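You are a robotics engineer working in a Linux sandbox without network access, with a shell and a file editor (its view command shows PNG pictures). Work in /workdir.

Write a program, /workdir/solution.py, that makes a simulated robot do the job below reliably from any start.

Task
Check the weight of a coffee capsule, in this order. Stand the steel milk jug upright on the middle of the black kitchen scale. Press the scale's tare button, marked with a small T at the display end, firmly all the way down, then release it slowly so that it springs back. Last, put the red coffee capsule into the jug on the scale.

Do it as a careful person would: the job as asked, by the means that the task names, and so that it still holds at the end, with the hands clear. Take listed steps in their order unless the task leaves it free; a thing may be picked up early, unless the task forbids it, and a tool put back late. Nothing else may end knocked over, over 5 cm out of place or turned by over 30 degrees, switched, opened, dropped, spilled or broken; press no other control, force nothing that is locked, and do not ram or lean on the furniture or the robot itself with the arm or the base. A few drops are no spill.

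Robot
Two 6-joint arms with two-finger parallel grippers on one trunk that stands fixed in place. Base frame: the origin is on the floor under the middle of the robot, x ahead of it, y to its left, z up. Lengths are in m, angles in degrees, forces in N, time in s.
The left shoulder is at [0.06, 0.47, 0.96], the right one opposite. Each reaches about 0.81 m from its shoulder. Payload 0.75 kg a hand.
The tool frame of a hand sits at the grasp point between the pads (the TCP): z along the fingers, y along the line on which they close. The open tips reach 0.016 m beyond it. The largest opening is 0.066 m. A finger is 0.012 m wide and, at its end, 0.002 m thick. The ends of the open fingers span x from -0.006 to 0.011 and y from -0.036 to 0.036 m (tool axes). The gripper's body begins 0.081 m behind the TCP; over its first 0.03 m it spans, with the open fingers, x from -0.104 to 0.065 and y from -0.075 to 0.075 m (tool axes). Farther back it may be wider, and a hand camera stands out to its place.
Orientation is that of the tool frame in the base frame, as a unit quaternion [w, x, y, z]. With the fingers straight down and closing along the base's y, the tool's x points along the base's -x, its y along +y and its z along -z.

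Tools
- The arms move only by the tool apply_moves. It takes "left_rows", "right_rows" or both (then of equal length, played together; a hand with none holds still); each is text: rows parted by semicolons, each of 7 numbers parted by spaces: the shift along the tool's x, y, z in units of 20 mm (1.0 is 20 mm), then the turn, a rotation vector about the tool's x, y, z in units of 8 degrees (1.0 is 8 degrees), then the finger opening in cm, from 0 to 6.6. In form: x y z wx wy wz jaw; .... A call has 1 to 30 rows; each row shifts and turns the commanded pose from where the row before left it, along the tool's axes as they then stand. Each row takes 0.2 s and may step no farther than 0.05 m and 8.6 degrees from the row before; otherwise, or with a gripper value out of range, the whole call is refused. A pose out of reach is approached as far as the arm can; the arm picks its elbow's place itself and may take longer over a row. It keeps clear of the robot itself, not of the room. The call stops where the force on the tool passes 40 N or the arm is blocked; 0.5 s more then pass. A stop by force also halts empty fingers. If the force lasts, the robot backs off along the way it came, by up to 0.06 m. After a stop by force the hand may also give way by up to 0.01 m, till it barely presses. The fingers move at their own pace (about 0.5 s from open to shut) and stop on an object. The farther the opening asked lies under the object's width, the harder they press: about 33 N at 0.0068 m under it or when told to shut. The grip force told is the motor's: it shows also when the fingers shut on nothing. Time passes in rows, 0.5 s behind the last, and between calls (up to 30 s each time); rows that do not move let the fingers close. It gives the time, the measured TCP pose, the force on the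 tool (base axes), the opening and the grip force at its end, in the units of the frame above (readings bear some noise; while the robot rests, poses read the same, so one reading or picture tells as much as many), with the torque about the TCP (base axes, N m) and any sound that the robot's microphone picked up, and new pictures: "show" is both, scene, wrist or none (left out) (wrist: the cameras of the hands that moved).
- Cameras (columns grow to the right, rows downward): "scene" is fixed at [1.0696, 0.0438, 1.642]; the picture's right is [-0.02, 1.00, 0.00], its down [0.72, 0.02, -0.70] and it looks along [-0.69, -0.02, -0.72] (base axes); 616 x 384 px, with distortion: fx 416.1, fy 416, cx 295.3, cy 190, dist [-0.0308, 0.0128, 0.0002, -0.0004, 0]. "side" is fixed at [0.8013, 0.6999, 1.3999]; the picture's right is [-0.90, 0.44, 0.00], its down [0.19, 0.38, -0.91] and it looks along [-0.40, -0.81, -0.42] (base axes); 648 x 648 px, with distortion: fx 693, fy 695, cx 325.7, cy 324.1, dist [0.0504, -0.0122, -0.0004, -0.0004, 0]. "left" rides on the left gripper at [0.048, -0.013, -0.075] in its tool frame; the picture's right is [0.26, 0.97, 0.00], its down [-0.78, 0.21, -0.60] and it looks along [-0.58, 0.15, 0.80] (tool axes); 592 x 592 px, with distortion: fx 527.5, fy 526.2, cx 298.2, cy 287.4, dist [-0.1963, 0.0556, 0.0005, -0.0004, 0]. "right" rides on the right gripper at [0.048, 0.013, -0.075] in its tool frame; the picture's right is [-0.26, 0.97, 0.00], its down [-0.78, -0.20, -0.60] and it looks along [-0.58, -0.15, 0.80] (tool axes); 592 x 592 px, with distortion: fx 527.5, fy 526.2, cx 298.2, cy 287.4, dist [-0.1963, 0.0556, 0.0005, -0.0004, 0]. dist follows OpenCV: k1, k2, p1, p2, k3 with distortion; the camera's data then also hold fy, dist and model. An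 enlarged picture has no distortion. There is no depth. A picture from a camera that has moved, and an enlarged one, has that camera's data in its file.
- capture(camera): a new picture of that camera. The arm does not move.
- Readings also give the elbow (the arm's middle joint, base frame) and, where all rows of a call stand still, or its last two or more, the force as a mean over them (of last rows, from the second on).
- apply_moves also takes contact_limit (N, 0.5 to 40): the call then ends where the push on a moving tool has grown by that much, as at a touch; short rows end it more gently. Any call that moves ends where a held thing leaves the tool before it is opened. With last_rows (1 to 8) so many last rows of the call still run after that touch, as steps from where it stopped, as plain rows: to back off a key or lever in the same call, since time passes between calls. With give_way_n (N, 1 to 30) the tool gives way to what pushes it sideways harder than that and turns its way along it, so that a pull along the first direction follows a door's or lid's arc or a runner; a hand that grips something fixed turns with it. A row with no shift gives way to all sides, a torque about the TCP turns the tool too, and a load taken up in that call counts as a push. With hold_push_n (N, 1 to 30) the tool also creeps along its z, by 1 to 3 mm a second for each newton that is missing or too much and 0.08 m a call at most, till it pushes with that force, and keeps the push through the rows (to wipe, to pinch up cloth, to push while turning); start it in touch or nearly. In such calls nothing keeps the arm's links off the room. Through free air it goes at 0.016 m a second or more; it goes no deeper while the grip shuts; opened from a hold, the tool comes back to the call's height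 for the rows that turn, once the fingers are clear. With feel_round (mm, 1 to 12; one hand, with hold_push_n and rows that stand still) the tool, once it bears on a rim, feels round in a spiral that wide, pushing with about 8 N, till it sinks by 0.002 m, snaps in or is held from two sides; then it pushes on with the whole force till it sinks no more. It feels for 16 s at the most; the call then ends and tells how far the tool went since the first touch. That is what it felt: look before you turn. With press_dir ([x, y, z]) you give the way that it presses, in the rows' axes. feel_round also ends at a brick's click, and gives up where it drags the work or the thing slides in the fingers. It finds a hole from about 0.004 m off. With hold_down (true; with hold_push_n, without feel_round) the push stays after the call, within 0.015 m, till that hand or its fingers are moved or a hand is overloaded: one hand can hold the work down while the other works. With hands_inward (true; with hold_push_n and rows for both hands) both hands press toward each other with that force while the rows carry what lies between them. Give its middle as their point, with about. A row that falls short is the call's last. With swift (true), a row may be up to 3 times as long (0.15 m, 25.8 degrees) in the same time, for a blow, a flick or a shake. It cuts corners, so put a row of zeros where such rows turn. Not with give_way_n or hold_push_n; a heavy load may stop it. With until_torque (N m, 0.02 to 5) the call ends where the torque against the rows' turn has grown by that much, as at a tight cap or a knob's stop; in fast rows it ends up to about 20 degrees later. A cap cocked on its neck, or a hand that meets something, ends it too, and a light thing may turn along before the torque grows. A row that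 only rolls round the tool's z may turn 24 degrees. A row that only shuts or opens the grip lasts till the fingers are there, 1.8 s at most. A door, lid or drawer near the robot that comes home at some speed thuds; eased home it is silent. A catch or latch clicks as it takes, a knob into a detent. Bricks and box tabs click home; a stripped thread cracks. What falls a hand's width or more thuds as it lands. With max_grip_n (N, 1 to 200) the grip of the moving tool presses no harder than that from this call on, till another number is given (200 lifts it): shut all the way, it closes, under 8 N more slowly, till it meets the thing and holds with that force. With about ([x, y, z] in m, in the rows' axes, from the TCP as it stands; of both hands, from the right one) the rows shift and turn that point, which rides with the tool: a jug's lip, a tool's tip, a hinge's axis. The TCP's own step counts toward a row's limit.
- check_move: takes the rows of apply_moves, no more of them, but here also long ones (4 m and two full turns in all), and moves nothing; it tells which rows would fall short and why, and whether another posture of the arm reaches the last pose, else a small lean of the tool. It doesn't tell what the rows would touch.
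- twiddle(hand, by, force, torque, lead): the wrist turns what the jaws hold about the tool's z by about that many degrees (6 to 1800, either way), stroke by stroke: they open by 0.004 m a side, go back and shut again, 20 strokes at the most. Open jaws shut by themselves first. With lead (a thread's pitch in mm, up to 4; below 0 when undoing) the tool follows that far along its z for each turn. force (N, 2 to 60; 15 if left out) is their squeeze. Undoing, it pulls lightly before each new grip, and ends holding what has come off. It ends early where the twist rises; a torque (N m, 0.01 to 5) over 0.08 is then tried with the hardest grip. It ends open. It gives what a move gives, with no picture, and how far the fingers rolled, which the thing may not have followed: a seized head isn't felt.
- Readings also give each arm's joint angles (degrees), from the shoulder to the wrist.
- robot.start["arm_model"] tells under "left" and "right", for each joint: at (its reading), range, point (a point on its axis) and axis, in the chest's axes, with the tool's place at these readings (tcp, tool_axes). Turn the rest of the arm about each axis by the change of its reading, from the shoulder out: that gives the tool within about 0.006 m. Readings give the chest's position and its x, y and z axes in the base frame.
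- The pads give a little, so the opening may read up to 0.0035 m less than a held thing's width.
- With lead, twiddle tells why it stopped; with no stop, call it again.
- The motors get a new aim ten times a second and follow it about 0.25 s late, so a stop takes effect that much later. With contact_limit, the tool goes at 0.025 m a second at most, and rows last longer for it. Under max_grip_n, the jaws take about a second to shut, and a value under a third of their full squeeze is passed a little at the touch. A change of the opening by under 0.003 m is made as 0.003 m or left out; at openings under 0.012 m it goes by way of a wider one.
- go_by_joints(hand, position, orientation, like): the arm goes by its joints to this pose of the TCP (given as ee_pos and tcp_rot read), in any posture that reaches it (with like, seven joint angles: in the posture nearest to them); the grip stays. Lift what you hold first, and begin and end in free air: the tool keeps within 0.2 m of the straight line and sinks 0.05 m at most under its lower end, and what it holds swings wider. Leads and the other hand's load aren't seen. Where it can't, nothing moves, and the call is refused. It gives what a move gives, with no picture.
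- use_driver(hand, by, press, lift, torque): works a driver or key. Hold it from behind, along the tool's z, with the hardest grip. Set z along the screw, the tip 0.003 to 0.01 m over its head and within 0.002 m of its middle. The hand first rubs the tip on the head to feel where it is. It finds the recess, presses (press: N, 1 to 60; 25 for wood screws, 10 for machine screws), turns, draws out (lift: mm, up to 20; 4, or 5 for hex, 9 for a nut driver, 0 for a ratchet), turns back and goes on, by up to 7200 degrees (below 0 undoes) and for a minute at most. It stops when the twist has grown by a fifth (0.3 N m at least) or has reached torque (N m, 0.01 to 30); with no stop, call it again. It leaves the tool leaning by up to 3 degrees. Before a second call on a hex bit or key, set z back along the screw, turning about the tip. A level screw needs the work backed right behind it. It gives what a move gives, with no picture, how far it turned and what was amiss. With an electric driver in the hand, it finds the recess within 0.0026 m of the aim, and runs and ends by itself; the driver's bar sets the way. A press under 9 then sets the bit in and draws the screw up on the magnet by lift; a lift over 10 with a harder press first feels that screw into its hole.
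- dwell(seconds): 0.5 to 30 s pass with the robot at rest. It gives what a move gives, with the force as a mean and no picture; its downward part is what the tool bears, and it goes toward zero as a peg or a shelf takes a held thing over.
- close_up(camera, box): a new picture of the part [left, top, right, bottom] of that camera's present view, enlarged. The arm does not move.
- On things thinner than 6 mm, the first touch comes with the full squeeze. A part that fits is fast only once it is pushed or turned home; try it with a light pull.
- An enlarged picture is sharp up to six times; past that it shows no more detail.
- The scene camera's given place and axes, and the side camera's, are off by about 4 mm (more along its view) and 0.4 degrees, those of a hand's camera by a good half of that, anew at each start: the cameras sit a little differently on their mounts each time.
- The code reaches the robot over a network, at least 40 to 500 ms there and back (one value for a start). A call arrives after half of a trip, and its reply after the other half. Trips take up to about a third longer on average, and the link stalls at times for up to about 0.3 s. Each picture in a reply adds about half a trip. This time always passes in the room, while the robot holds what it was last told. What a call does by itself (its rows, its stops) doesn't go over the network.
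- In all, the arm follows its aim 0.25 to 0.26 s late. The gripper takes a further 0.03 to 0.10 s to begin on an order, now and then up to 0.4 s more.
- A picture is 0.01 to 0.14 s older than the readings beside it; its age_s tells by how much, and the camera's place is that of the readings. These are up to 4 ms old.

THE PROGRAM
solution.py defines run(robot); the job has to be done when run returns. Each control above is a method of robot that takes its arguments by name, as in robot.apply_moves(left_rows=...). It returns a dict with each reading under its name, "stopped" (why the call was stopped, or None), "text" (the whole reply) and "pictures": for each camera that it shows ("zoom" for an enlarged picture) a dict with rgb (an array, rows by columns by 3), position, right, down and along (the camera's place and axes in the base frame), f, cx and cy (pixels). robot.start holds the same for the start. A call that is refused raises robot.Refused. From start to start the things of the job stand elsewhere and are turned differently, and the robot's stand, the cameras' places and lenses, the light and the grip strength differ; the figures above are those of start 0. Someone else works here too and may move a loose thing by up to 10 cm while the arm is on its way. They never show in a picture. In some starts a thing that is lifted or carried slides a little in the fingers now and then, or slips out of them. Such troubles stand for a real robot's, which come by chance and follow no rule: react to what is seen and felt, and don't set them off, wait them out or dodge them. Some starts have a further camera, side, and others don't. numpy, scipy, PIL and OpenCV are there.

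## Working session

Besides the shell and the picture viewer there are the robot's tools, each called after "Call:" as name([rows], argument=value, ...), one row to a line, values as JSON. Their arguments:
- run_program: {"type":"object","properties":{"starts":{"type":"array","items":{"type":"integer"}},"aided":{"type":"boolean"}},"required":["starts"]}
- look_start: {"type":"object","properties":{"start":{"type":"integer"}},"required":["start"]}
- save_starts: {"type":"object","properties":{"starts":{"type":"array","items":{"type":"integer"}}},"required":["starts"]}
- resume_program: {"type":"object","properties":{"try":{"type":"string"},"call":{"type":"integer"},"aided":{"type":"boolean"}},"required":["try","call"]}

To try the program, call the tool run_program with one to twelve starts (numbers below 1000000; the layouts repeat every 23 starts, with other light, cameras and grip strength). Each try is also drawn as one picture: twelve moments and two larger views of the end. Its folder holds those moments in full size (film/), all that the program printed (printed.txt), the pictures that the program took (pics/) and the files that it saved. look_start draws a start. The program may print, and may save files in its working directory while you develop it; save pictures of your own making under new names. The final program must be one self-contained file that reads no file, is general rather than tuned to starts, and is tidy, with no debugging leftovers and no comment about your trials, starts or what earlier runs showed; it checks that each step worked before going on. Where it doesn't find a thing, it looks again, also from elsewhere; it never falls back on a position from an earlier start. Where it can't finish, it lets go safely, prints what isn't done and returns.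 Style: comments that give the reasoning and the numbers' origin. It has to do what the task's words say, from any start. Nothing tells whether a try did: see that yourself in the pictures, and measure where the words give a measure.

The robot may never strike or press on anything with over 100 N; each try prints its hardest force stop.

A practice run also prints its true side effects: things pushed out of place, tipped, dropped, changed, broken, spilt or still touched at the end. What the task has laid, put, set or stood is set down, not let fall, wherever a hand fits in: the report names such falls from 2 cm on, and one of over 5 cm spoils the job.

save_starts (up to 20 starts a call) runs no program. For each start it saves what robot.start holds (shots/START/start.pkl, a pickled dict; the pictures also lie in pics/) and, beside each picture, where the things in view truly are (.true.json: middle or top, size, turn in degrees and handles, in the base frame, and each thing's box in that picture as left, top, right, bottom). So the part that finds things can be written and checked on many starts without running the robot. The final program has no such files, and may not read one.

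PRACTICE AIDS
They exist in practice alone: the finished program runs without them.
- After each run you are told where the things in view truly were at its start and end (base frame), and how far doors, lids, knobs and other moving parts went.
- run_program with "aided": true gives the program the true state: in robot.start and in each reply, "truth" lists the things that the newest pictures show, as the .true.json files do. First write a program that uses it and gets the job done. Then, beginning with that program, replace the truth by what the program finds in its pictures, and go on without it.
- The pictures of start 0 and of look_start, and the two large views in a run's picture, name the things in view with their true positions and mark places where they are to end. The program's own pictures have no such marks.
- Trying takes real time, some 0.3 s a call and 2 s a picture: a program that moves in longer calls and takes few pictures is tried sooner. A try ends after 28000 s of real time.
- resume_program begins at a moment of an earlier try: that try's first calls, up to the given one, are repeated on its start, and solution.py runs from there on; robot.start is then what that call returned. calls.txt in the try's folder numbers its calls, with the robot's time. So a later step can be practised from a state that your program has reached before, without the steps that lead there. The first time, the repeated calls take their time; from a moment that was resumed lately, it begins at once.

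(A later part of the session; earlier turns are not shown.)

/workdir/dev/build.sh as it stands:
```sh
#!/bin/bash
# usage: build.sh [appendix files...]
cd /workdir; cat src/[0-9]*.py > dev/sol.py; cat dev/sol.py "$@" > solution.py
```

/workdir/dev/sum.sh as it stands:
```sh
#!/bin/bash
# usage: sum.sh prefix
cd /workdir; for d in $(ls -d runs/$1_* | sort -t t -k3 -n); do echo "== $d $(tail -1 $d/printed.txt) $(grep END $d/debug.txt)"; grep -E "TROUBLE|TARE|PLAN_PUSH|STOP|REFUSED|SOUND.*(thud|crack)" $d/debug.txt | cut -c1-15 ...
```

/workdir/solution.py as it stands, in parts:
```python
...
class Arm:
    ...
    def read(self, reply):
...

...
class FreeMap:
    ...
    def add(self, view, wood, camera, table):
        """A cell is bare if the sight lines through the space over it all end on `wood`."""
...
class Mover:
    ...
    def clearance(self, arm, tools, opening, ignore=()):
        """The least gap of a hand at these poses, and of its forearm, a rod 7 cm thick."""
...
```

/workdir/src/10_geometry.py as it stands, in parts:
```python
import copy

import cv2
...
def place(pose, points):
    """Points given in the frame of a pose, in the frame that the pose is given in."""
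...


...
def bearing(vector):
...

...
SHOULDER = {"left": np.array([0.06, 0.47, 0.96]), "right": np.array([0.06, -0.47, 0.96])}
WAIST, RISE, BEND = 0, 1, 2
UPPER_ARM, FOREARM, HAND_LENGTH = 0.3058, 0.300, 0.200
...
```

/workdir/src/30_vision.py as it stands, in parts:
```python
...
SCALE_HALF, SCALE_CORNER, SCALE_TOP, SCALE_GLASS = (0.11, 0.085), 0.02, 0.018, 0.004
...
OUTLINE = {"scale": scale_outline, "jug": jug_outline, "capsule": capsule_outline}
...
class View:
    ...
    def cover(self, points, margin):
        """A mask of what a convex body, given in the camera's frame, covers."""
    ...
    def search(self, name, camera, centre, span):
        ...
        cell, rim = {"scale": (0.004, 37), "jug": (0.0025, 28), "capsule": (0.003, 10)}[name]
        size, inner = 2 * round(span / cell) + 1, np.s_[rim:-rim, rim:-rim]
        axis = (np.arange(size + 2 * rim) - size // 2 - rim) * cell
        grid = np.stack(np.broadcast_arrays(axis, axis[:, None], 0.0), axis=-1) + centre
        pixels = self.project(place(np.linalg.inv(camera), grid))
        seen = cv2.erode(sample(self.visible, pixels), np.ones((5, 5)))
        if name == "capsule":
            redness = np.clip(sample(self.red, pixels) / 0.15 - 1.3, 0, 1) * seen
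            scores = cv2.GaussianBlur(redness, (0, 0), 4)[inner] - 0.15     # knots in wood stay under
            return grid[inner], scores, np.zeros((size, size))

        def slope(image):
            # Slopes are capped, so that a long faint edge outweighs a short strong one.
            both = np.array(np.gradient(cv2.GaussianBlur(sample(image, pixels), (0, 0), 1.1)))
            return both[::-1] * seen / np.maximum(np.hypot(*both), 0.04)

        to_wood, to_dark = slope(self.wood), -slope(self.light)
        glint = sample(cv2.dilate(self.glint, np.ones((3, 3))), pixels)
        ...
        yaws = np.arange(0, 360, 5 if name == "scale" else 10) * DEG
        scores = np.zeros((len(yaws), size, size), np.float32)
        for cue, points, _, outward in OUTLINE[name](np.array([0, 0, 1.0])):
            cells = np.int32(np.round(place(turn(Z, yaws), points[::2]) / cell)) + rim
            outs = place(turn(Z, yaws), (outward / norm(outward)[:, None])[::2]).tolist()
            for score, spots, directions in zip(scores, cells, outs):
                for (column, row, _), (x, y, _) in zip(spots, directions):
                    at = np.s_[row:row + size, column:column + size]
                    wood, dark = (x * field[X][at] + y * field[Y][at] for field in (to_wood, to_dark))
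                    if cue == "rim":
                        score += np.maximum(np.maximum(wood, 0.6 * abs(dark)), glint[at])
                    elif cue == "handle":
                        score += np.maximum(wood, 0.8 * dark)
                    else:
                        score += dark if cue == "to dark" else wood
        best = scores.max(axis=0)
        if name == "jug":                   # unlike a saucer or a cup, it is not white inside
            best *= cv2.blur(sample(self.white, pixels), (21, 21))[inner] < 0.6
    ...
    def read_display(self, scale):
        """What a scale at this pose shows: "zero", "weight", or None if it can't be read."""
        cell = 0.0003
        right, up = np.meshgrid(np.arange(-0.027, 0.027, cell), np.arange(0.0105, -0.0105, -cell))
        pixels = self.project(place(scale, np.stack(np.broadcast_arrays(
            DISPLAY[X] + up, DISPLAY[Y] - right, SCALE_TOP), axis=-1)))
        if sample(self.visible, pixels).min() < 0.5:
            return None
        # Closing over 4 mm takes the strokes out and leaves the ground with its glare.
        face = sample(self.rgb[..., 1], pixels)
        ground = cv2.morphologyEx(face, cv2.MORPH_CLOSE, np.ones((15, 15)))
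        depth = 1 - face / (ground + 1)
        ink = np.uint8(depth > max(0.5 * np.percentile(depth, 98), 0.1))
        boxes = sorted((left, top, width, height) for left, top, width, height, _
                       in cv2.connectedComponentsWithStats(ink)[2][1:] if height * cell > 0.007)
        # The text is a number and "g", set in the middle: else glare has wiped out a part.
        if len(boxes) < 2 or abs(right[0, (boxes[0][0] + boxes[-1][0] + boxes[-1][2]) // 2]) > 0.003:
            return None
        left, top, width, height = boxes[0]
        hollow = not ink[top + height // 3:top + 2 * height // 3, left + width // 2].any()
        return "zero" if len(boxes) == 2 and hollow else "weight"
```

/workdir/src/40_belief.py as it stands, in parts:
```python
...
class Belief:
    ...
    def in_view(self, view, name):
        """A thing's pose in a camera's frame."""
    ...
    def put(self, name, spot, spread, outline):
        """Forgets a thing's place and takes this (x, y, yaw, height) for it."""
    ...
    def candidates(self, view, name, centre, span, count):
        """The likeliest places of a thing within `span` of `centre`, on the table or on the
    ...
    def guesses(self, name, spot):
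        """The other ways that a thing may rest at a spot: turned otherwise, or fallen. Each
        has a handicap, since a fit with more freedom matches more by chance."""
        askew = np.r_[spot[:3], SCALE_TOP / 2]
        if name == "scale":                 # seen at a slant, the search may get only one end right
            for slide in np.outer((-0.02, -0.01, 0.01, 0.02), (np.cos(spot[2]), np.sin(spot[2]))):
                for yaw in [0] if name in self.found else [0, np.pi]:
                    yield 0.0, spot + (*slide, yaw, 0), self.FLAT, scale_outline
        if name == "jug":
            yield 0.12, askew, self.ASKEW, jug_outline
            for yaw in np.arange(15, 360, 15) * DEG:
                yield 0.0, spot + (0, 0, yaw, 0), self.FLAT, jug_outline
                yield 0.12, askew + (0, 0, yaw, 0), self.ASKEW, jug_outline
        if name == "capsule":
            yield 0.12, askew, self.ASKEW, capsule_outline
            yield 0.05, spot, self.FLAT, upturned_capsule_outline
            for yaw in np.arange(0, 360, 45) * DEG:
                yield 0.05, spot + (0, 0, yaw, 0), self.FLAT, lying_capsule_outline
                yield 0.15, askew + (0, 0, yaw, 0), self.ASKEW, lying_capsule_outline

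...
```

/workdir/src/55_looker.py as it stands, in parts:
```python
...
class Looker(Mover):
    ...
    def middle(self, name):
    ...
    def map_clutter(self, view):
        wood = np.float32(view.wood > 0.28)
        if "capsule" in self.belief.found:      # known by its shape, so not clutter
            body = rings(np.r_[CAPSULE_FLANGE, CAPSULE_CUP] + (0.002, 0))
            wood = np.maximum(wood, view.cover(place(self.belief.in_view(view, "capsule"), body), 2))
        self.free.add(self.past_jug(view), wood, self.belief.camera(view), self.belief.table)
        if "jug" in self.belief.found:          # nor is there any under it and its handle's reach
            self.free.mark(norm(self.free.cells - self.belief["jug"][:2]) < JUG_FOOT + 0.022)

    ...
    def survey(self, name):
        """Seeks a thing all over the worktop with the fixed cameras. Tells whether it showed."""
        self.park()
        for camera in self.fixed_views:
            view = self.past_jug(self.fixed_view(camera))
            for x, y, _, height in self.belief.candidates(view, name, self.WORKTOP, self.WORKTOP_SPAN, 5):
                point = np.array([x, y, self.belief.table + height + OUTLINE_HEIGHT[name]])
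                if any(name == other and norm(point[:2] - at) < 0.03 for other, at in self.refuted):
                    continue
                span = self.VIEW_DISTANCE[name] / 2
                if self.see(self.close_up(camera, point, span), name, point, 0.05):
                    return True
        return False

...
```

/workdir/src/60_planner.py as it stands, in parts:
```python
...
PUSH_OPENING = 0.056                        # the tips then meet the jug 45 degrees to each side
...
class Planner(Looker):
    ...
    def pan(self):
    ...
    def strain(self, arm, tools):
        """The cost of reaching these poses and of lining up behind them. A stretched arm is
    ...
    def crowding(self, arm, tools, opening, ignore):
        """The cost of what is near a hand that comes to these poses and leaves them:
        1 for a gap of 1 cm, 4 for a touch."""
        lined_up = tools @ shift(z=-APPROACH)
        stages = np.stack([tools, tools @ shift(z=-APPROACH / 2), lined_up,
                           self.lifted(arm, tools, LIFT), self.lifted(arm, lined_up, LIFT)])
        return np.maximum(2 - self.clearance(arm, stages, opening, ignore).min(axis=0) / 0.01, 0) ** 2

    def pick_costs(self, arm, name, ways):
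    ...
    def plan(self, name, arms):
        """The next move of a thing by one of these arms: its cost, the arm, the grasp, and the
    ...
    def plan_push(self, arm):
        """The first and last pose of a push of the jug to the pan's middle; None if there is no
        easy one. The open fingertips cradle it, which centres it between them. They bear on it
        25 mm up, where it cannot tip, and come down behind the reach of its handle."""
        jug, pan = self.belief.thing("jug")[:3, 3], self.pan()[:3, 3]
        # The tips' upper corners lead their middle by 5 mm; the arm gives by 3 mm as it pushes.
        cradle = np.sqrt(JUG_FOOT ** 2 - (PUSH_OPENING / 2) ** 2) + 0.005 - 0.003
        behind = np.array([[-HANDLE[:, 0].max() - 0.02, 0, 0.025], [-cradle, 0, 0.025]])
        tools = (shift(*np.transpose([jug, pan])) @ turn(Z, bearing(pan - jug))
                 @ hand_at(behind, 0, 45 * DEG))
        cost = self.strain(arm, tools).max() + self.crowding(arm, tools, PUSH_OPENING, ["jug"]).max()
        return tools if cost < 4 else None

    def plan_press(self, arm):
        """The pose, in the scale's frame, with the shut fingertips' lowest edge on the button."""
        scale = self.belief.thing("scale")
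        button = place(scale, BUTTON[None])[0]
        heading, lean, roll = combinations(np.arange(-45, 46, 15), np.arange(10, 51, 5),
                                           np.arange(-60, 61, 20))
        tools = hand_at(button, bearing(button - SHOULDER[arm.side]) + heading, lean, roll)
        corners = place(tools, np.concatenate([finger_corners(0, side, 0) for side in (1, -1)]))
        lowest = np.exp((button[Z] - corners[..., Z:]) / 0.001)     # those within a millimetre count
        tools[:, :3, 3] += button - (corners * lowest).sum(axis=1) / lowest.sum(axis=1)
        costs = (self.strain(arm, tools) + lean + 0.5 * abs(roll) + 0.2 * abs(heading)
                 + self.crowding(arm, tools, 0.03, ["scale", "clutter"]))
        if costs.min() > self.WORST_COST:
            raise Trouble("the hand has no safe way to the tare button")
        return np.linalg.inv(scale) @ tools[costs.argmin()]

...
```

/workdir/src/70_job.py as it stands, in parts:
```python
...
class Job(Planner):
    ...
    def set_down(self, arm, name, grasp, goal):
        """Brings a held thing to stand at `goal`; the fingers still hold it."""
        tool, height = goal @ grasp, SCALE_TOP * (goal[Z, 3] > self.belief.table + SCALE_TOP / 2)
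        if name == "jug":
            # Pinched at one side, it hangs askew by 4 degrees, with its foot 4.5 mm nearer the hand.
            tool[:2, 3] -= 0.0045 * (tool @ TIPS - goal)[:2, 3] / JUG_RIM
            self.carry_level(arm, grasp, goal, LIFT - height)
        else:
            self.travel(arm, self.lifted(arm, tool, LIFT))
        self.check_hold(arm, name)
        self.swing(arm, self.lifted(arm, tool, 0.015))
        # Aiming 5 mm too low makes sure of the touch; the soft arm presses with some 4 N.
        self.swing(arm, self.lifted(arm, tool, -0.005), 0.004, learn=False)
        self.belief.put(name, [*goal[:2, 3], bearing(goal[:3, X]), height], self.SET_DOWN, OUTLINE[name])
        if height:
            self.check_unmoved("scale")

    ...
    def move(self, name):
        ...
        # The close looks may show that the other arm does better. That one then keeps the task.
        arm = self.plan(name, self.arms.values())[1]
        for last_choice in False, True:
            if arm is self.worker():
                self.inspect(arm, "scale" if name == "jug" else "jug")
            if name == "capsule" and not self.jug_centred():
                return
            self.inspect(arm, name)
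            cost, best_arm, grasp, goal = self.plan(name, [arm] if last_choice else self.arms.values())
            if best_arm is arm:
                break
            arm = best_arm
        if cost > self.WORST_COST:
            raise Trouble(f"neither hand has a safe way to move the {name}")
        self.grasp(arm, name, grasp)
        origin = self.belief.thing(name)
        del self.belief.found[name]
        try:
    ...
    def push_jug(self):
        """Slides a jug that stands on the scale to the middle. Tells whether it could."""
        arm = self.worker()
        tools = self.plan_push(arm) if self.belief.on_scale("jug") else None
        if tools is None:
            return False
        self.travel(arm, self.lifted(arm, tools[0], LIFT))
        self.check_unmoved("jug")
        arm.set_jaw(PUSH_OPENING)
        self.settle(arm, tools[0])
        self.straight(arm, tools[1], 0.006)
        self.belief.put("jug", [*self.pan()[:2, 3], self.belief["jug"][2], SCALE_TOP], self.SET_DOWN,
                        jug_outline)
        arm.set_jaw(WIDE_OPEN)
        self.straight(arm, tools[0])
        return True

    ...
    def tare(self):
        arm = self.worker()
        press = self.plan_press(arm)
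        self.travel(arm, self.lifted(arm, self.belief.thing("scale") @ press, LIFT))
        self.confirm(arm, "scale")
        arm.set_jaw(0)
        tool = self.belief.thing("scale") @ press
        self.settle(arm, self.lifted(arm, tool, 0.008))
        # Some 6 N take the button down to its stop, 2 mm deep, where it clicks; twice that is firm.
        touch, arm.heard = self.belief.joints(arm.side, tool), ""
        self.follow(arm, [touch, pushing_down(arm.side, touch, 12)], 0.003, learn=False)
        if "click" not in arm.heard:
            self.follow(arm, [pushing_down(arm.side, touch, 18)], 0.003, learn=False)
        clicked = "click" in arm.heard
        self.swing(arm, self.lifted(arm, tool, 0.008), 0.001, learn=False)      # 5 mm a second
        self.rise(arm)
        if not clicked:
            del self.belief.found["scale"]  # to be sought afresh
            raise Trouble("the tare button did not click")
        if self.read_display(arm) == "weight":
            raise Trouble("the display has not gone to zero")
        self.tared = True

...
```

View /workdir/runs/023_start71/film.png

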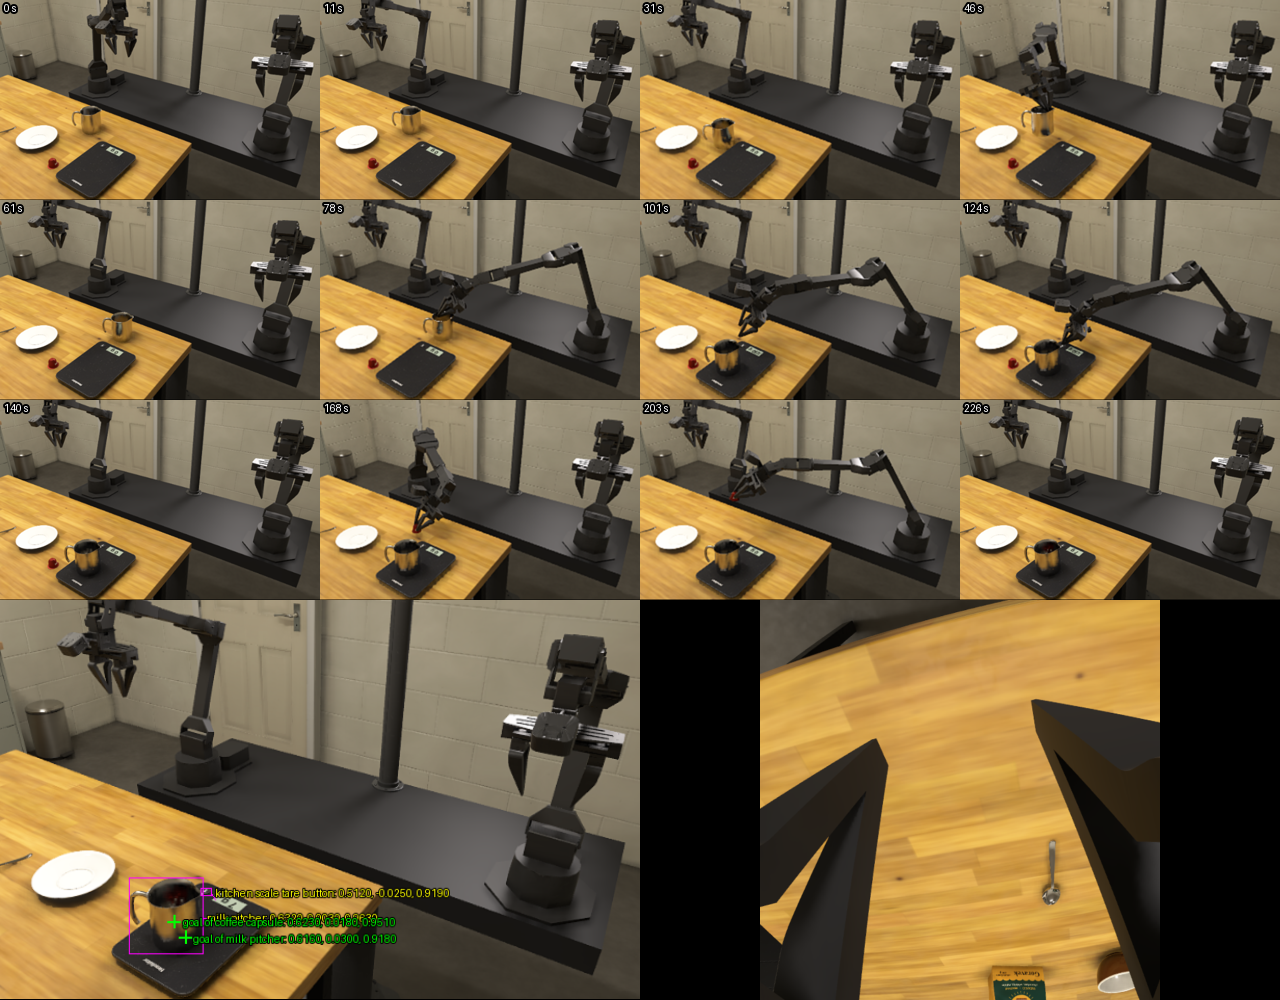

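```bash
cd /workdir && python3 dev/bias.py 021 022 023 | sort -k4,4n -k3,3
```

```text
/021_start52 left lean 10 scale there toward pinch -1.2 fwd 0.9 dyaw 0.0 pinch side 0.93 miss -0.3 -0.9 2.4
/022_start65 left lean 10 scale there toward pinch 0.3 fwd -0.1 dyaw 2.1 pinch side 0.69 miss -0.0 0.2 6.6
/022_start64 left lean 15 scale there toward pinch -2.5 fwd 0.3 dyaw 0.3 pinch side -0.80 miss -0.4 -0.1 6.2
/021_start56 left lean 20 scale there toward pinch -1.0 fwd 4.0 dyaw -3.4 pinch side 0.99 miss -0.1 0.8 4.5
/022_start66 left lean 20 scale there toward pinch -1.4 fwd 2.0 dyaw -1.9 pinch side -0.79 miss -0.5 0.7 5.7
/023_start79 left lean 20 table there toward pinch -1.4 fwd 2.9 dyaw 0.4 pinch side 0.99 miss -0.9 0.9 5.7
/021_start50 left lean 25 scale there toward pinch 2.4 fwd 3.6 dyaw -4.7 pinch side -1.00 miss 1.5 2.1 7.9
/021_start51 left lean 25 scale there toward pinch 0.3 fwd 1.5 dyaw 4.4 pinch side 0.97 miss 1.2 -0.7 4.9
/022_start57 left lean 25 scale there toward pinch 0.1 fwd 2.1 dyaw -2.4 pinch side -1.00 miss 0.4 -0.7 6.9
/021_start55 left lean 30 scale there toward pinch -1.0 fwd 4.5 dyaw 5.9 pinch side 0.97 miss -0.2 0.1 9.5
/022_start59 left lean 30 scale there toward pinch -0.6 fwd 3.4 dyaw -1.3 pinch side 0.89 miss 0.1 1.9 5.4
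/022_start63 left lean 30 scale there toward pinch -0.3 fwd 6.1 dyaw 8.3 pinch side 1.00 miss 0.8 -0.2 8.8
/023_start80 left lean 30 scale there toward pinch 0.8 fwd 0.3 dyaw -2.9 pinch side -0.98 miss 1.7 -0.6 7.9
/022_start51 left lean 35 scale there toward pinch -0.9 fwd 3.4 dyaw -1.9 pinch side 1.00 miss -0.4 0.8 6.0
/022_start62 left lean 35 scale there toward pinch -0.6 fwd 7.5 dyaw -5.4 pinch side -0.97 miss 0.6 1.5 9.3
/023_start57 left lean 35 scale there toward pinch -0.7 fwd 1.9 dyaw -0.2 pinch side 0.84 miss -0.5 -1.0 5.2
/023_start68 left lean 35 scale there toward pinch -2.8 fwd 1.9 dyaw 1.6 pinch side -0.82 miss -3.0 0.9 9.2
/023_start80 left lean 35 scale there toward pinch 9.9 fwd 10.1 dyaw 8.2 pinch side 0.95 miss 4.4 0.2 11.9
/021_start46 left lean 40 scale there toward pinch 0.1 fwd 1.3 dyaw 2.2 pinch side -0.99 miss -0.4 -0.4 4.1
/021_start47 left lean 40 scale there toward pinch -0.6 fwd -0.8 dyaw 2.0 pinch side -1.00 miss 0.6 0.9 6.6
/021_start49 left lean 40 table there toward pinch 1.3 fwd 1.8 dyaw 1.1 pinch side 0.93 miss 0.2 0.1 6.0
/021_start53 left lean 40 scale there toward pinch 1.6 fwd 2.8 dyaw 0.4 pinch side 0.99 miss -1.1 1.8 9.1
/022_start57 left lean 40 scale there toward pinch -7.6 fwd 6.9 dyaw 11.5 pinch side 0.92 miss -0.2 0.8 8.9
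/022_start67 left lean 40 scale there toward pinch -1.0 fwd -0.9 dyaw 0.6 pinch side -0.94 miss -0.2 0.2 7.8
/023_start67 left lean 40 scale there toward pinch -1.2 fwd -2.9 dyaw 0.7 pinch side -0.94 miss 0.1 0.1 6.7
/023_start69 left lean 40 scale there toward pinch -0.1 fwd -4.4 dyaw -0.7 pinch side -1.00 miss 1.5 -0.3 9.5
/023_start70 left lean 40 scale there toward pinch 0.7 fwd -1.5 dyaw -0.6 pinch side -1.00 miss 0.8 0.3 9.1
/023_start72 left lean 40 table there toward pinch 3.6 fwd 2.7 dyaw 5.2 pinch side 0.92 miss 5.2 -0.3 12.8
/023_start83 left lean 40 scale there toward pinch 1.8 fwd 0.9 dyaw 1.7 pinch side 1.00 miss 1.0 0.3 9.1
/023_start90 left lean 40 scale there toward pinch -1.0 fwd -1.4 dyaw 1.4 pinch side -0.94 miss 0.1 0.0 8.8
/021_start54 left lean 45 scale there toward pinch -1.6 fwd 1.9 dyaw -31.6 pinch side -0.99 miss -0.3 0.9 8.7
/021_start58 left lean 45 scale there toward pinch 2.1 fwd 2.8 dyaw -6.1 pinch side -1.00 miss -0.9 0.3 14.1
/022_start60 left lean 45 scale there toward pinch 1.9 fwd 0.6 dyaw 5.0 pinch side 1.00 miss 0.5 -0.1 9.5
/022_start61 left lean 45 scale there toward pinch 3.2 fwd 1.0 dyaw -0.2 pinch side -1.00 miss -0.6 2.6 12.1
/022_start67 left lean 45 scale there toward pinch -2.1 fwd -2.6 dyaw 3.9 pinch side -0.95 miss -1.4 -0.6 4.4
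/023_start77 left lean 45 scale there toward pinch 2.8 fwd 8.0 dyaw -7.0 pinch side -0.98 miss -1.5 0.7 11.2
/022_start67 left lean 46 scale there toward pinch 0.4 fwd 1.1 dyaw -0.4 pinch side -0.95 miss 0.1 -0.2 7.8
/021_start48 left lean 50 scale there toward pinch 3.7 fwd 7.1 dyaw -7.6 pinch side -1.00 miss 0.7 1.5 10.8
/022_start48 left lean 50 scale there toward pinch 2.0 fwd -0.2 dyaw 0.5 pinch side -1.00 miss 1.7 -2.1 7.2
/023_start71 left lean 50 scale there toward pinch 3.6 fwd 10.1 dyaw -1.3 pinch side -1.00 miss -0.1 0.7 10.4/workdir/dev/bias.py:18: DeprecationWarning: Arrays of 2-dimensional vectors are deprecated. Use arrays of 3-dimensional vectors instead. (deprecated in NumPy 2.0)
  print(d[-12:],arm,'lean',lean,'scale' if goal[2]>912 else 'table',m.group(2),'toward pinch %.1f fwd %.1f dyaw %.1f'%(ch[:2]@u,ch[:2]@t,ch[2]),'pinch side %.2f'%np.cross(f,u),'miss',np.round(miss[:2]@u,1),np.round(miss[:2]@t,1),miss[2])
```

```bash
cd /workdir && cp -r src dev/src_023 && dev/build.sh && awk 'length > 100 {print FILENAME": "FNR": "length}' src/*.py; python3 -m pyflakes solution.py 2>&1 | head; python3 - <<'E'
import ast,re
s=open('solution.py').read(); t=ast.parse(s)
names=set()
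for n in ast.walk(t):
    if isinstance(n,(ast.FunctionDef,ast.ClassDef)): names.add(n.name)
    if isinstance(n,ast.Name) and isinstance(n.ctx,ast.Store): names.add(n.id)
    if isinstance(n,ast.Attribute) and isinstance(n.ctx,ast.Store): names.add(n.attr)
for n in sorted(names):
    if len(re.findall(r'\b'+re.escape(n)+r'\b',s))<2: print('once',n)
E
python3 --version
```

```text
src/30_vision.py: 256: 102
src/30_vision.py: 275: 102
src/30_vision.py: 303: 101
src/55_looker.py: 75: 101
src/55_looker.py: 105: 106
src/60_planner.py: 68: 102
src/60_planner.py: 158: 101
src/60_planner.py: 169: 101
src/70_job.py: 58: 101
src/70_job.py: 67: 105
src/70_job.py: 97: 103
src/70_job.py: 134: 101
python3.13: No module named pyflakes
once WAIST
once __getitem__
Python 3.13.15
```

```bash
cd /workdir && python3 - <<'E'
def sub(path, old, new):
    s = open(path).read()
    assert s.count(old) == 1, (path, old, s.count(old))
    open(path, 'w').write(s.replace(old, new))

g = 'src/10_geometry.py'
sub(g, 'import copy\n', '''"""Checks a coffee capsule's weight: stands the milk jug on the middle of the scale, tares the
scale, and puts the capsule into the jug.

The fixed cameras find the things. A hand's own camera then looks again from close by, since the
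hands lie degrees off their readings; one filter (Belief) holds the things' places together with
those errors. The next step is always chosen from what was last seen and felt (Job.step), so a
thing that has been moved or has slipped out is sought again and its step is done anew.

The shoulders stand far apart and neither arm reaches the whole worktop. The arm nearer the
scale does the work there; the other first brings over what that one cannot reach.
"""

import copy
''')
sub(g, 'WAIST, RISE, BEND = 0, 1, 2', 'RISE, BEND = 1, 2')

v = 'src/30_vision.py'
sub(v, '''            scores = cv2.GaussianBlur(redness, (0, 0), 4)[inner] - 0.15     # knots in wood stay under
''', '''            # Averaged over the capsule's size, knots in the wood stay under 0.15.
            scores = cv2.GaussianBlur(redness, (0, 0), 4)[inner] - 0.15
''')
sub(v, '''                    wood, dark = (x * field[X][at] + y * field[Y][at] for field in (to_wood, to_dark))
''', '''                    wood, dark = (x * way[X][at] + y * way[Y][at] for way in (to_wood, to_dark))
''')
sub(v, '''        if len(boxes) < 2 or abs(right[0, (boxes[0][0] + boxes[-1][0] + boxes[-1][2]) // 2]) > 0.003:
            return None
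        left, top, width, height = boxes[0]
''', '''        if len(boxes) < 2:
            return None
        (left, top, width, height), (last_left, _, last_width, _) = boxes[0], boxes[-1]
        if abs(right[0, (left + last_left + last_width) // 2]) > 0.003:
            return None
        # Of the single digits, only a 0 has no stroke across its middle.
''')
sub(v, '''        # The text is a number and "g", set in the middle: else glare has wiped out a part.
''', '''        # The text is a number and "g", set in the middle; if not, glare has wiped out a part.
''')

b = 'src/40_belief.py'
sub(b, '''        """The other ways that a thing may rest at a spot: turned otherwise, or fallen. Each
        has a handicap, since a fit with more freedom matches more by chance."""''',
'''        """The other ways that a thing may rest about a spot: slid along, turned otherwise, or
        fallen. Each has a handicap, since a fit with more freedom matches more by chance."""''')

l = 'src/55_looker.py'
sub(l, '''            wood = np.maximum(wood, view.cover(place(self.belief.in_view(view, "capsule"), body), 2))
''', '''            body = place(self.belief.in_view(view, "capsule"), body)
            wood = np.maximum(wood, view.cover(body, 2))
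''')
sub(l, '''            for x, y, _, height in self.belief.candidates(view, name, self.WORKTOP, self.WORKTOP_SPAN, 5):
''', '''            spots = self.belief.candidates(view, name, self.WORKTOP, self.WORKTOP_SPAN, 5)
            for x, y, _, height in spots:
''')

p = 'src/60_planner.py'
sub(p, '''        return np.maximum(2 - self.clearance(arm, stages, opening, ignore).min(axis=0) / 0.01, 0) ** 2
''', '''        gap = self.clearance(arm, stages, opening, ignore).min(axis=0)
        return np.maximum(2 - gap / 0.01, 0) ** 2
''')
sub(p, '''        cost = self.strain(arm, tools).max() + self.crowding(arm, tools, PUSH_OPENING, ["jug"]).max()
        return tools if cost < 4 else None
''', '''        crowding = self.crowding(arm, tools, PUSH_OPENING, ["jug"])
        return tools if self.strain(arm, tools).max() + crowding.max() < 4 else None
''')
sub(p, '''        lowest = np.exp((button[Z] - corners[..., Z:]) / 0.001)     # those within a millimetre count
''', '''        # The corners within about a millimetre of the lowest one touch as well.
        lowest = np.exp((button[Z] - corners[..., Z:]) / 0.001)
''')

j = 'src/70_job.py'
sub(j, '''            # Pinched at one side, it hangs askew by 4 degrees, with its foot 4.5 mm nearer the hand.
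''', '''            # Pinched at one side, it hangs askew by 4 degrees, its foot 4.5 mm nearer the hand.
''')
sub(j, '''        self.belief.put(name, [*goal[:2, 3], bearing(goal[:3, X]), height], self.SET_DOWN, OUTLINE[name])
''', '''        spot = [*goal[:2, 3], bearing(goal[:3, X]), height]
        self.belief.put(name, spot, self.SET_DOWN, OUTLINE[name])
''')
sub(j, '''            cost, best_arm, grasp, goal = self.plan(name, [arm] if last_choice else self.arms.values())
''', '''            arms = [arm] if last_choice else self.arms.values()
            cost, best_arm, grasp, goal = self.plan(name, arms)
''')
sub(j, '''        self.belief.put("jug", [*self.pan()[:2, 3], self.belief["jug"][2], SCALE_TOP], self.SET_DOWN,
                        jug_outline)
''', '''        spot = [*self.pan()[:2, 3], self.belief["jug"][2], SCALE_TOP]
        self.belief.put("jug", spot, self.SET_DOWN, jug_outline)
''')
sub(j, '''        # Some 6 N take the button down to its stop, 2 mm deep, where it clicks; twice that is firm.
''', '''        # Some 6 N take the button down to its stop, 2 mm deep, where it clicks; twice that is firm.
        # Friction may eat up part of the push, so if no click comes, half as much again is tried.
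''')
E
dev/build.sh && awk 'length > 100 {print FILENAME": "FNR": "length}' src/*.py; python3 -c "import ast;ast.parse(open('solution.py').read())"; dev/build.sh dev/dbg.py
```

```text
(no output)
```

Call:
run_program(starts=[100,101,102,103,104,105,106,107,108,109,110,111], aided=true)

```text
start 100: the program ran to its end; ended at 134 s after 89 calls; force stops 0; side effects: none; picture: runs/024_start100/film.png
truly, at the start (base frame, m): milk pitcher middle [0.427, -0.088, 0.945], turned 69.0 degrees; kitchen scale pan top [0.685, 0.18, 0.918], turned -90.0 degrees; kitchen scale tare button middle [0.581, 0.125, 0.919], slid to -0.0 (shut 0.0, open 0.002); coffee capsule middle [0.656, 0.035, 0.913], turned -68.0 degrees
truly, at the end (base frame, m): milk pitcher middle [0.683, 0.195, 0.963], turned 101.0 degrees; kitchen scale pan top [0.685, 0.18, 0.918], turned -90.0 degrees; kitchen scale tare button middle [0.581, 0.125, 0.919], slid to -0.0 (shut 0.0, open 0.002); coffee capsule middle [0.697, 0.181, 0.936], turned -170.0 degrees
truly, parts that move: kitchen scale tare button slides from 0 (shut) to 2 (open) mm: -0 at the start, -0 to 2 on the way, -0 at the end
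Trouble: the capsule has been moved.
Done.

start 101: the program ran to its end; ended at 225 s after 134 calls; force stops 0; side effects: none; picture: runs/024_start101/film.png
truly, at the start (base frame, m): milk pitcher middle [0.311, -0.12, 0.945], turned 6.0 degrees; kitchen scale pan top [0.487, 0.08, 0.918], turned -90.0 degrees; kitchen scale tare button middle [0.383, 0.025, 0.919], slid to -0.0 (shut 0.0, open 0.002); coffee capsule middle [0.312, -0.021, 0.913], turned 47.0 degrees; kitchen scale middle [0.469, 0.08, 0.909], turned -90.0 degrees; saucer middle [0.479, -0.22, 0.91], turned -90.0 degrees
truly, at the end (base frame, m): milk pitcher middle [0.505, 0.065, 0.963], turned -37.0 degrees; kitchen scale pan top [0.487, 0.08, 0.918], turned -90.0 degrees; kitchen scale tare button middle [0.383, 0.025, 0.919], slid to -0.0 (shut 0.0, open 0.002); coffee capsule middle [0.486, 0.066, 0.935], turned -36.0 degrees; saucer middle [0.479, -0.22, 0.91], turned -90.0 degrees; teaspoon middle [0.62, -0.38, 0.907], turned -6.0 degrees
truly, parts that move: kitchen scale tare button slides from 0 (shut) to 2 (open) mm: -0 at the start, -0 to 2 on the way, -0 at the end
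Trouble: the jug has been moved.
Trouble: the left arm stopped in row 1 (left hand): the held thing left the tool; the commanded pose is now the measured one.
Done.

start 102: the program ran to its end; ended at 149 s after 96 calls; force stops 0; side effects: none; picture: runs/024_start102/film.png
truly, at the start (base frame, m): milk pitcher middle [0.361, 0.011, 0.945], turned 167.0 degrees; kitchen scale pan top [0.562, 0.18, 0.918], turned -90.0 degrees; kitchen scale tare button middle [0.458, 0.125, 0.919], slid to -0.0 (shut 0.0, open 0.002); coffee capsule middle [0.58, 0.056, 0.913], turned -58.0 degrees; kitchen scale middle [0.544, 0.18, 0.909], turned -90.0 degrees
truly, at the end (base frame, m): milk pitcher middle [0.555, 0.192, 0.963], turned 135.0 degrees; kitchen scale pan top [0.562, 0.18, 0.918], turned -90.0 degrees; kitchen scale tare button middle [0.458, 0.125, 0.919], slid to -0.0 (shut 0.0, open 0.002); coffee capsule middle [0.58, 0.175, 0.936], turned -125.0 degrees
truly, parts that move: kitchen scale tare button slides from 0 (shut) to 2 (open) mm: -0 at the start, -0 to 2 on the way, -0 at the end
Trouble: the left arm stopped in row 1 (left hand): the held thing left the tool; the commanded pose is now the measured one.
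Done.

start 103: the program ran to its end; ended at 143 s after 76 calls; force stops 0; side effects: none; picture: runs/024_start103/film.png
truly, at the start (base frame, m): milk pitcher middle [0.299, -0.134, 0.945], turned 124.0 degrees; kitchen scale pan top [0.523, 0.08, 0.918], turned -90.0 degrees; kitchen scale tare button middle [0.419, 0.025, 0.919], slid to -0.0 (shut 0.0, open 0.002); coffee capsule middle [0.519, -0.098, 0.913], turned 15.0 degrees; saucer middle [0.515, -0.22, 0.91], turned -90.0 degrees; kitchen scale middle [0.505, 0.08, 0.909], turned -90.0 degrees
truly, at the end (base frame, m): milk pitcher middle [0.515, 0.093, 0.963], turned 120.0 degrees; kitchen scale pan top [0.523, 0.08, 0.918], turned -90.0 degrees; kitchen scale tare button middle [0.419, 0.025, 0.919], slid to -0.0 (shut 0.0, open 0.002); coffee capsule middle [0.519, 0.08, 0.935], turned 18.0 degrees; saucer middle [0.515, -0.22, 0.91], turned -90.0 degrees; teaspoon middle [0.62, -0.38, 0.907], turned -6.0 degrees
truly, parts that move: kitchen scale tare button slides from 0 (shut) to 2 (open) mm: -0 at the start, -0 to 2 on the way, -0 at the end
Done.

start 104: the program ran to its end; ended at 203 s after 122 calls; force stops 0; side effects: none; picture: runs/024_start104/film.png
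truly, at the start (base frame, m): milk pitcher middle [0.459, -0.115, 0.945], turned 146.0 degrees; kitchen scale pan top [0.692, 0.18, 0.918], turned -90.0 degrees; kitchen scale tare button middle [0.588, 0.125, 0.919], slid to -0.0 (shut 0.0, open 0.002); coffee capsule middle [0.506, 0.001, 0.913], turned 61.0 degrees
truly, at the end (base frame, m): milk pitcher middle [0.694, 0.186, 0.963], turned 105.0 degrees; kitchen scale pan top [0.692, 0.18, 0.918], turned -90.0 degrees; kitchen scale tare button middle [0.588, 0.125, 0.919], slid to -0.0 (shut 0.0, open 0.002); coffee capsule middle [0.714, 0.169, 0.935], turned 33.0 degrees
truly, parts that move: kitchen scale tare button slides from 0 (shut) to 2 (open) mm: -0 at the start, -0 to 2 on the way, -0 at the end
Trouble: the jug has been moved.
Trouble: the left arm stopped in row 7 (left hand): the held thing left the tool; the commanded pose is now the measured one.
Done.

start 105: the program ran to its end; ended at 127 s after 78 calls; force stops 0; side effects: none; picture: runs/024_start105/film.png
truly, at the start (base frame, m): milk pitcher middle [0.363, 0.065, 0.945], turned 26.0 degrees; kitchen scale pan top [0.628, 0.245, 0.918], turned -90.0 degrees; kitchen scale tare button middle [0.524, 0.19, 0.919], slid to -0.0 (shut 0.0, open 0.002); coffee capsule middle [0.508, 0.034, 0.913], turned 56.0 degrees; kitchen scale middle [0.61, 0.245, 0.909], turned -90.0 degrees
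truly, at the end (base frame, m): milk pitcher middle [0.647, 0.251, 0.963], turned 31.0 degrees; kitchen scale pan top [0.628, 0.245, 0.918], turned -90.0 degrees; kitchen scale tare button middle [0.524, 0.19, 0.919], slid to -0.0 (shut 0.0, open 0.002); coffee capsule middle [0.616, 0.255, 0.938], turned 50.0 degrees
truly, parts that move: kitchen scale tare button slides from 0 (shut) to 2 (open) mm: -0 at the start, -0 to 2 on the way, -0 at the end
Done.

start 106: the program ran to its end; ended at 181 s after 99 calls; force stops 0; side effects: none; picture: runs/024_start106/film.png
truly, at the start (base frame, m): milk pitcher middle [0.428, -0.113, 0.945], turned -17.0 degrees; kitchen scale pan top [0.628, 0.084, 0.918], turned -90.0 degrees; kitchen scale tare button middle [0.524, 0.029, 0.919], slid to -0.0 (shut 0.0, open 0.002); coffee capsule middle [0.627, -0.051, 0.913], turned -116.0 degrees; kitchen scale middle [0.61, 0.084, 0.909], turned -90.0 degrees
truly, at the end (base frame, m): milk pitcher middle [0.649, 0.088, 0.963], turned 1.0 degrees; kitchen scale pan top [0.628, 0.084, 0.918], turned -90.0 degrees; kitchen scale tare button middle [0.524, 0.029, 0.919], slid to -0.0 (shut 0.0, open 0.002); coffee capsule middle [0.628, 0.071, 0.935], turned -175.0 degrees; teaspoon middle [0.62, -0.48, 0.907], turned -6.0 degrees
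truly, parts that move: kitchen scale tare button slides from 0 (shut) to 2 (open) mm: -0 at the start, -0 to 2 on the way, -0 at the end
Done.

start 107: the program ran to its end; ended at 157 s after 98 calls; force stops 0; side effects: none; picture: runs/024_start107/film.png
truly, at the start (base frame, m): milk pitcher middle [0.521, -0.041, 0.945], turned 91.0 degrees; kitchen scale pan top [0.694, 0.18, 0.918], turned -90.0 degrees; kitchen scale tare button middle [0.59, 0.125, 0.919], slid to -0.0 (shut 0.0, open 0.002); coffee capsule middle [0.617, 0.025, 0.913], turned 54.0 degrees
truly, at the end (base frame, m): milk pitcher middle [0.688, 0.189, 0.963], turned 118.0 degrees; kitchen scale pan top [0.694, 0.18, 0.918], turned -90.0 degrees; kitchen scale tare button middle [0.59, 0.125, 0.919], slid to -0.0 (shut 0.0, open 0.002); coffee capsule middle [0.695, 0.163, 0.935], turned 15.0 degrees
truly, parts that move: kitchen scale tare button slides from 0 (shut) to 2 (open) mm: -0 at the start, -0 to 2 on the way, -0 at the end
Done.

start 108: the program ran to its end; ended at 200 s after 107 calls; force stops 0; side effects: none; picture: runs/024_start108/film.png
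truly, at the start (base frame, m): milk pitcher middle [0.371, -0.087, 0.945], turned -143.0 degrees; kitchen scale pan top [0.547, 0.13, 0.918], turned -90.0 degrees; kitchen scale tare button middle [0.443, 0.075, 0.919], slid to -0.0 (shut 0.0, open 0.002); coffee capsule middle [0.347, 0.033, 0.913], turned 88.0 degrees; saucer middle [0.539, -0.17, 0.91], turned -90.0 degrees; kitchen scale middle [0.529, 0.13, 0.909], turned -90.0 degrees
truly, at the end (base frame, m): milk pitcher middle [0.555, 0.114, 0.963], turned -80.0 degrees; kitchen scale pan top [0.547, 0.13, 0.918], turned -90.0 degrees; kitchen scale tare button middle [0.443, 0.075, 0.919], slid to -0.0 (shut 0.0, open 0.002); coffee capsule middle [0.551, 0.136, 0.935], turned 32.0 degrees
truly, parts that move: kitchen scale tare button slides from 0 (shut) to 2 (open) mm: -0 at the start, -0 to 2 on the way, -0 at the end
Trouble: the jug has been moved.
Done.

start 109: the program ran to its end; ended at 188 s after 110 calls; force stops 0; side effects: none; picture: runs/024_start109/film.png
truly, at the start (base frame, m): milk pitcher middle [0.363, -0.203, 0.945], turned -118.0 degrees; kitchen scale pan top [0.564, 0.13, 0.918], turned -90.0 degrees; kitchen scale tare button middle [0.46, 0.075, 0.919], slid to -0.0 (shut 0.0, open 0.002); coffee capsule middle [0.387, -0.017, 0.913], turned -46.0 degrees; saucer middle [0.556, -0.17, 0.91], turned -90.0 degrees
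truly, at the end (base frame, m): milk pitcher middle [0.564, 0.111, 0.963], turned -90.0 degrees; kitchen scale pan top [0.564, 0.13, 0.918], turned -90.0 degrees; kitchen scale tare button middle [0.46, 0.075, 0.919], slid to -0.0 (shut 0.0, open 0.002); coffee capsule middle [0.573, 0.138, 0.936], turned 65.0 degrees
truly, parts that move: kitchen scale tare button slides from 0 (shut) to 2 (open) mm: -0 at the start, -0 to 2 on the way, -0 at the end
Trouble: the jug has been moved.
Done.

start 110: the program ran to its end; ended at 141 s after 89 calls; force stops 0; side effects: none; picture: runs/024_start110/film.png
truly, at the start (base frame, m): milk pitcher middle [0.329, -0.097, 0.945], turned -92.0 degrees; kitchen scale pan top [0.472, 0.18, 0.918], turned -90.0 degrees; kitchen scale tare button middle [0.368, 0.125, 0.919], slid to -0.0 (shut 0.0, open 0.002); coffee capsule middle [0.392, 0.057, 0.913], turned -122.0 degrees; kitchen scale middle [0.454, 0.18, 0.909], turned -90.0 degrees; saucer middle [0.464, -0.12, 0.91], turned -90.0 degrees
truly, at the end (base frame, m): milk pitcher middle [0.481, 0.163, 0.963], turned -74.0 degrees; kitchen scale pan top [0.472, 0.18, 0.918], turned -90.0 degrees; kitchen scale tare button middle [0.368, 0.125, 0.919], slid to -0.0 (shut 0.0, open 0.002); coffee capsule middle [0.471, 0.165, 0.936], turned -103.0 degrees; kitchen scale middle [0.454, 0.18, 0.909], turned -90.0 degrees
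truly, parts that move: kitchen scale tare button slides from 0 (shut) to 2 (open) mm: -0 at the start, -0 to 2 on the way, -0 at the end
Trouble: the jug has been moved.
Done.

start 111: the program ran to its end; ended at 233 s after 127 calls; force stops 0; side effects: none; picture: runs/024_start111/film.png
truly, at the start (base frame, m): milk pitcher middle [0.382, 0.063, 0.945], turned 136.0 degrees; kitchen scale pan top [0.504, 0.334, 0.918], turned -45.0 degrees; kitchen scale tare button middle [0.47, 0.222, 0.919], slid to -0.0 (shut 0.0, open 0.002); coffee capsule middle [0.613, 0.213, 0.913], turned 85.0 degrees; kitchen scale middle [0.491, 0.322, 0.909], turned -45.0 degrees
truly, at the end (base frame, m): milk pitcher middle [0.507, 0.347, 0.963], turned 105.0 degrees; kitchen scale pan top [0.504, 0.335, 0.918], turned -45.0 degrees; kitchen scale tare button middle [0.469, 0.222, 0.919], slid to -0.0 (shut 0.0, open 0.002); coffee capsule middle [0.522, 0.339, 0.936], turned 34.0 degrees; kitchen scale middle [0.491, 0.322, 0.909], turned -45.0 degrees
truly, parts that move: kitchen scale tare button slides from 0 (shut) to 2 (open) mm: -0 at the start, -0 to 2 on the way, -0 at the end
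Trouble: the jug has been moved.
Trouble: the left arm stopped in row 1 (left hand): the held thing left the tool; the commanded pose is now the measured one.
Trouble: the left arm stopped in row 5 (left hand): the held thing left the tool; the commanded pose is now the measured one.
Done.
```

```bash
cd /workdir && dev/sum.sh 024
```

```text
== runs/024_start100 Done. END clock 133.9 calls 90
TARE off [-0.3 -2.5] true [ 1.3 -2.2]
TROUBLE the capsule has been moved
== runs/024_start101 Done. END clock 224.1 calls 135
TROUBLE the jug has been moved
TARE off [ 4.7 -3.3] true [ 4.  -4.5]
  STOP 90 stopped in row 1 (left hand): the held thing left the tool; the commanded pose is now the measured one
  SOUND 90 thud
TROUBLE the left arm stopped in row 1 (left hand): the held thing left the tool; the commanded pose is now the measured one
== runs/024_start102 Done. END clock 148.4 calls 97
  STOP 21 stopped in row 1 (left hand): the held thing left the tool; the commanded pose is now the measured one
TROUBLE the left arm stopped in row 1 (left hand): the held thing left the tool; the commanded pose is now the measured one
TARE off [5.6 0.7] true [ 5.4 -0.4]
== runs/024_start103 Done. END clock 141.3 calls 77
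TARE off [ 1.4 -0.5] true [ 0.8 -2.2]
== runs/024_start104 Done. END clock 202.3 calls 123
TROUBLE the jug has been moved
  STOP 47 stopped in row 7 (left hand): the held thing left the tool; the commanded pose is now the measured one
TROUBLE the left arm stopped in row 7 (left hand): the held thing left the tool; the commanded pose is now the measured one
TARE off [  4.4 -10.4] true [  6.5 -10.9]
== runs/024_start105 Done. END clock 126.2 calls 79
TARE off [ 3.4 -2.3] true [ 4. -3.]
== runs/024_start106 Done. END clock 179.7 calls 100
TARE off [3.4 2.6] true [3.5 3.7]
== runs/024_start107 Done. END clock 156.6 calls 99
TARE off [ 1.3 -5.4] true [ 2.2 -6.5]
== runs/024_start108 Done. END clock 198.8 calls 108
TROUBLE the jug has been moved
TARE off [ 3.1 -0.2] true [5.  1.2]
== runs/024_start109 Done. END clock 187.2 calls 111
TROUBLE the jug has been moved
TARE off [ 0.5 -2.6] true [ 0.  -1.5]
== runs/024_start110 Done. END clock 140.9 calls 90
TROUBLE the jug has been moved
TARE off [ 5.1 -2.7] true [ 4.2 -0.2]
== runs/024_start111 Done. END clock 231.9 calls 128
TROUBLE the jug has been moved
  STOP 31 stopped in row 1 (left hand): the held thing left the tool; the commanded pose is now the measured one
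TROUBLE the left arm stopped in row 1 (left hand): the held thing left the tool; the commanded pose is now the measured one
TARE off [ 7.2 -4.7] true [ 8.5 -3.9]
  STOP 90 stopped in row 5 (left hand): the held thing left the tool; the commanded pose is now the measured one
TROUBLE the left arm stopped in row 5 (left hand): the held thing left the tool; the commanded pose is now the measured one
```

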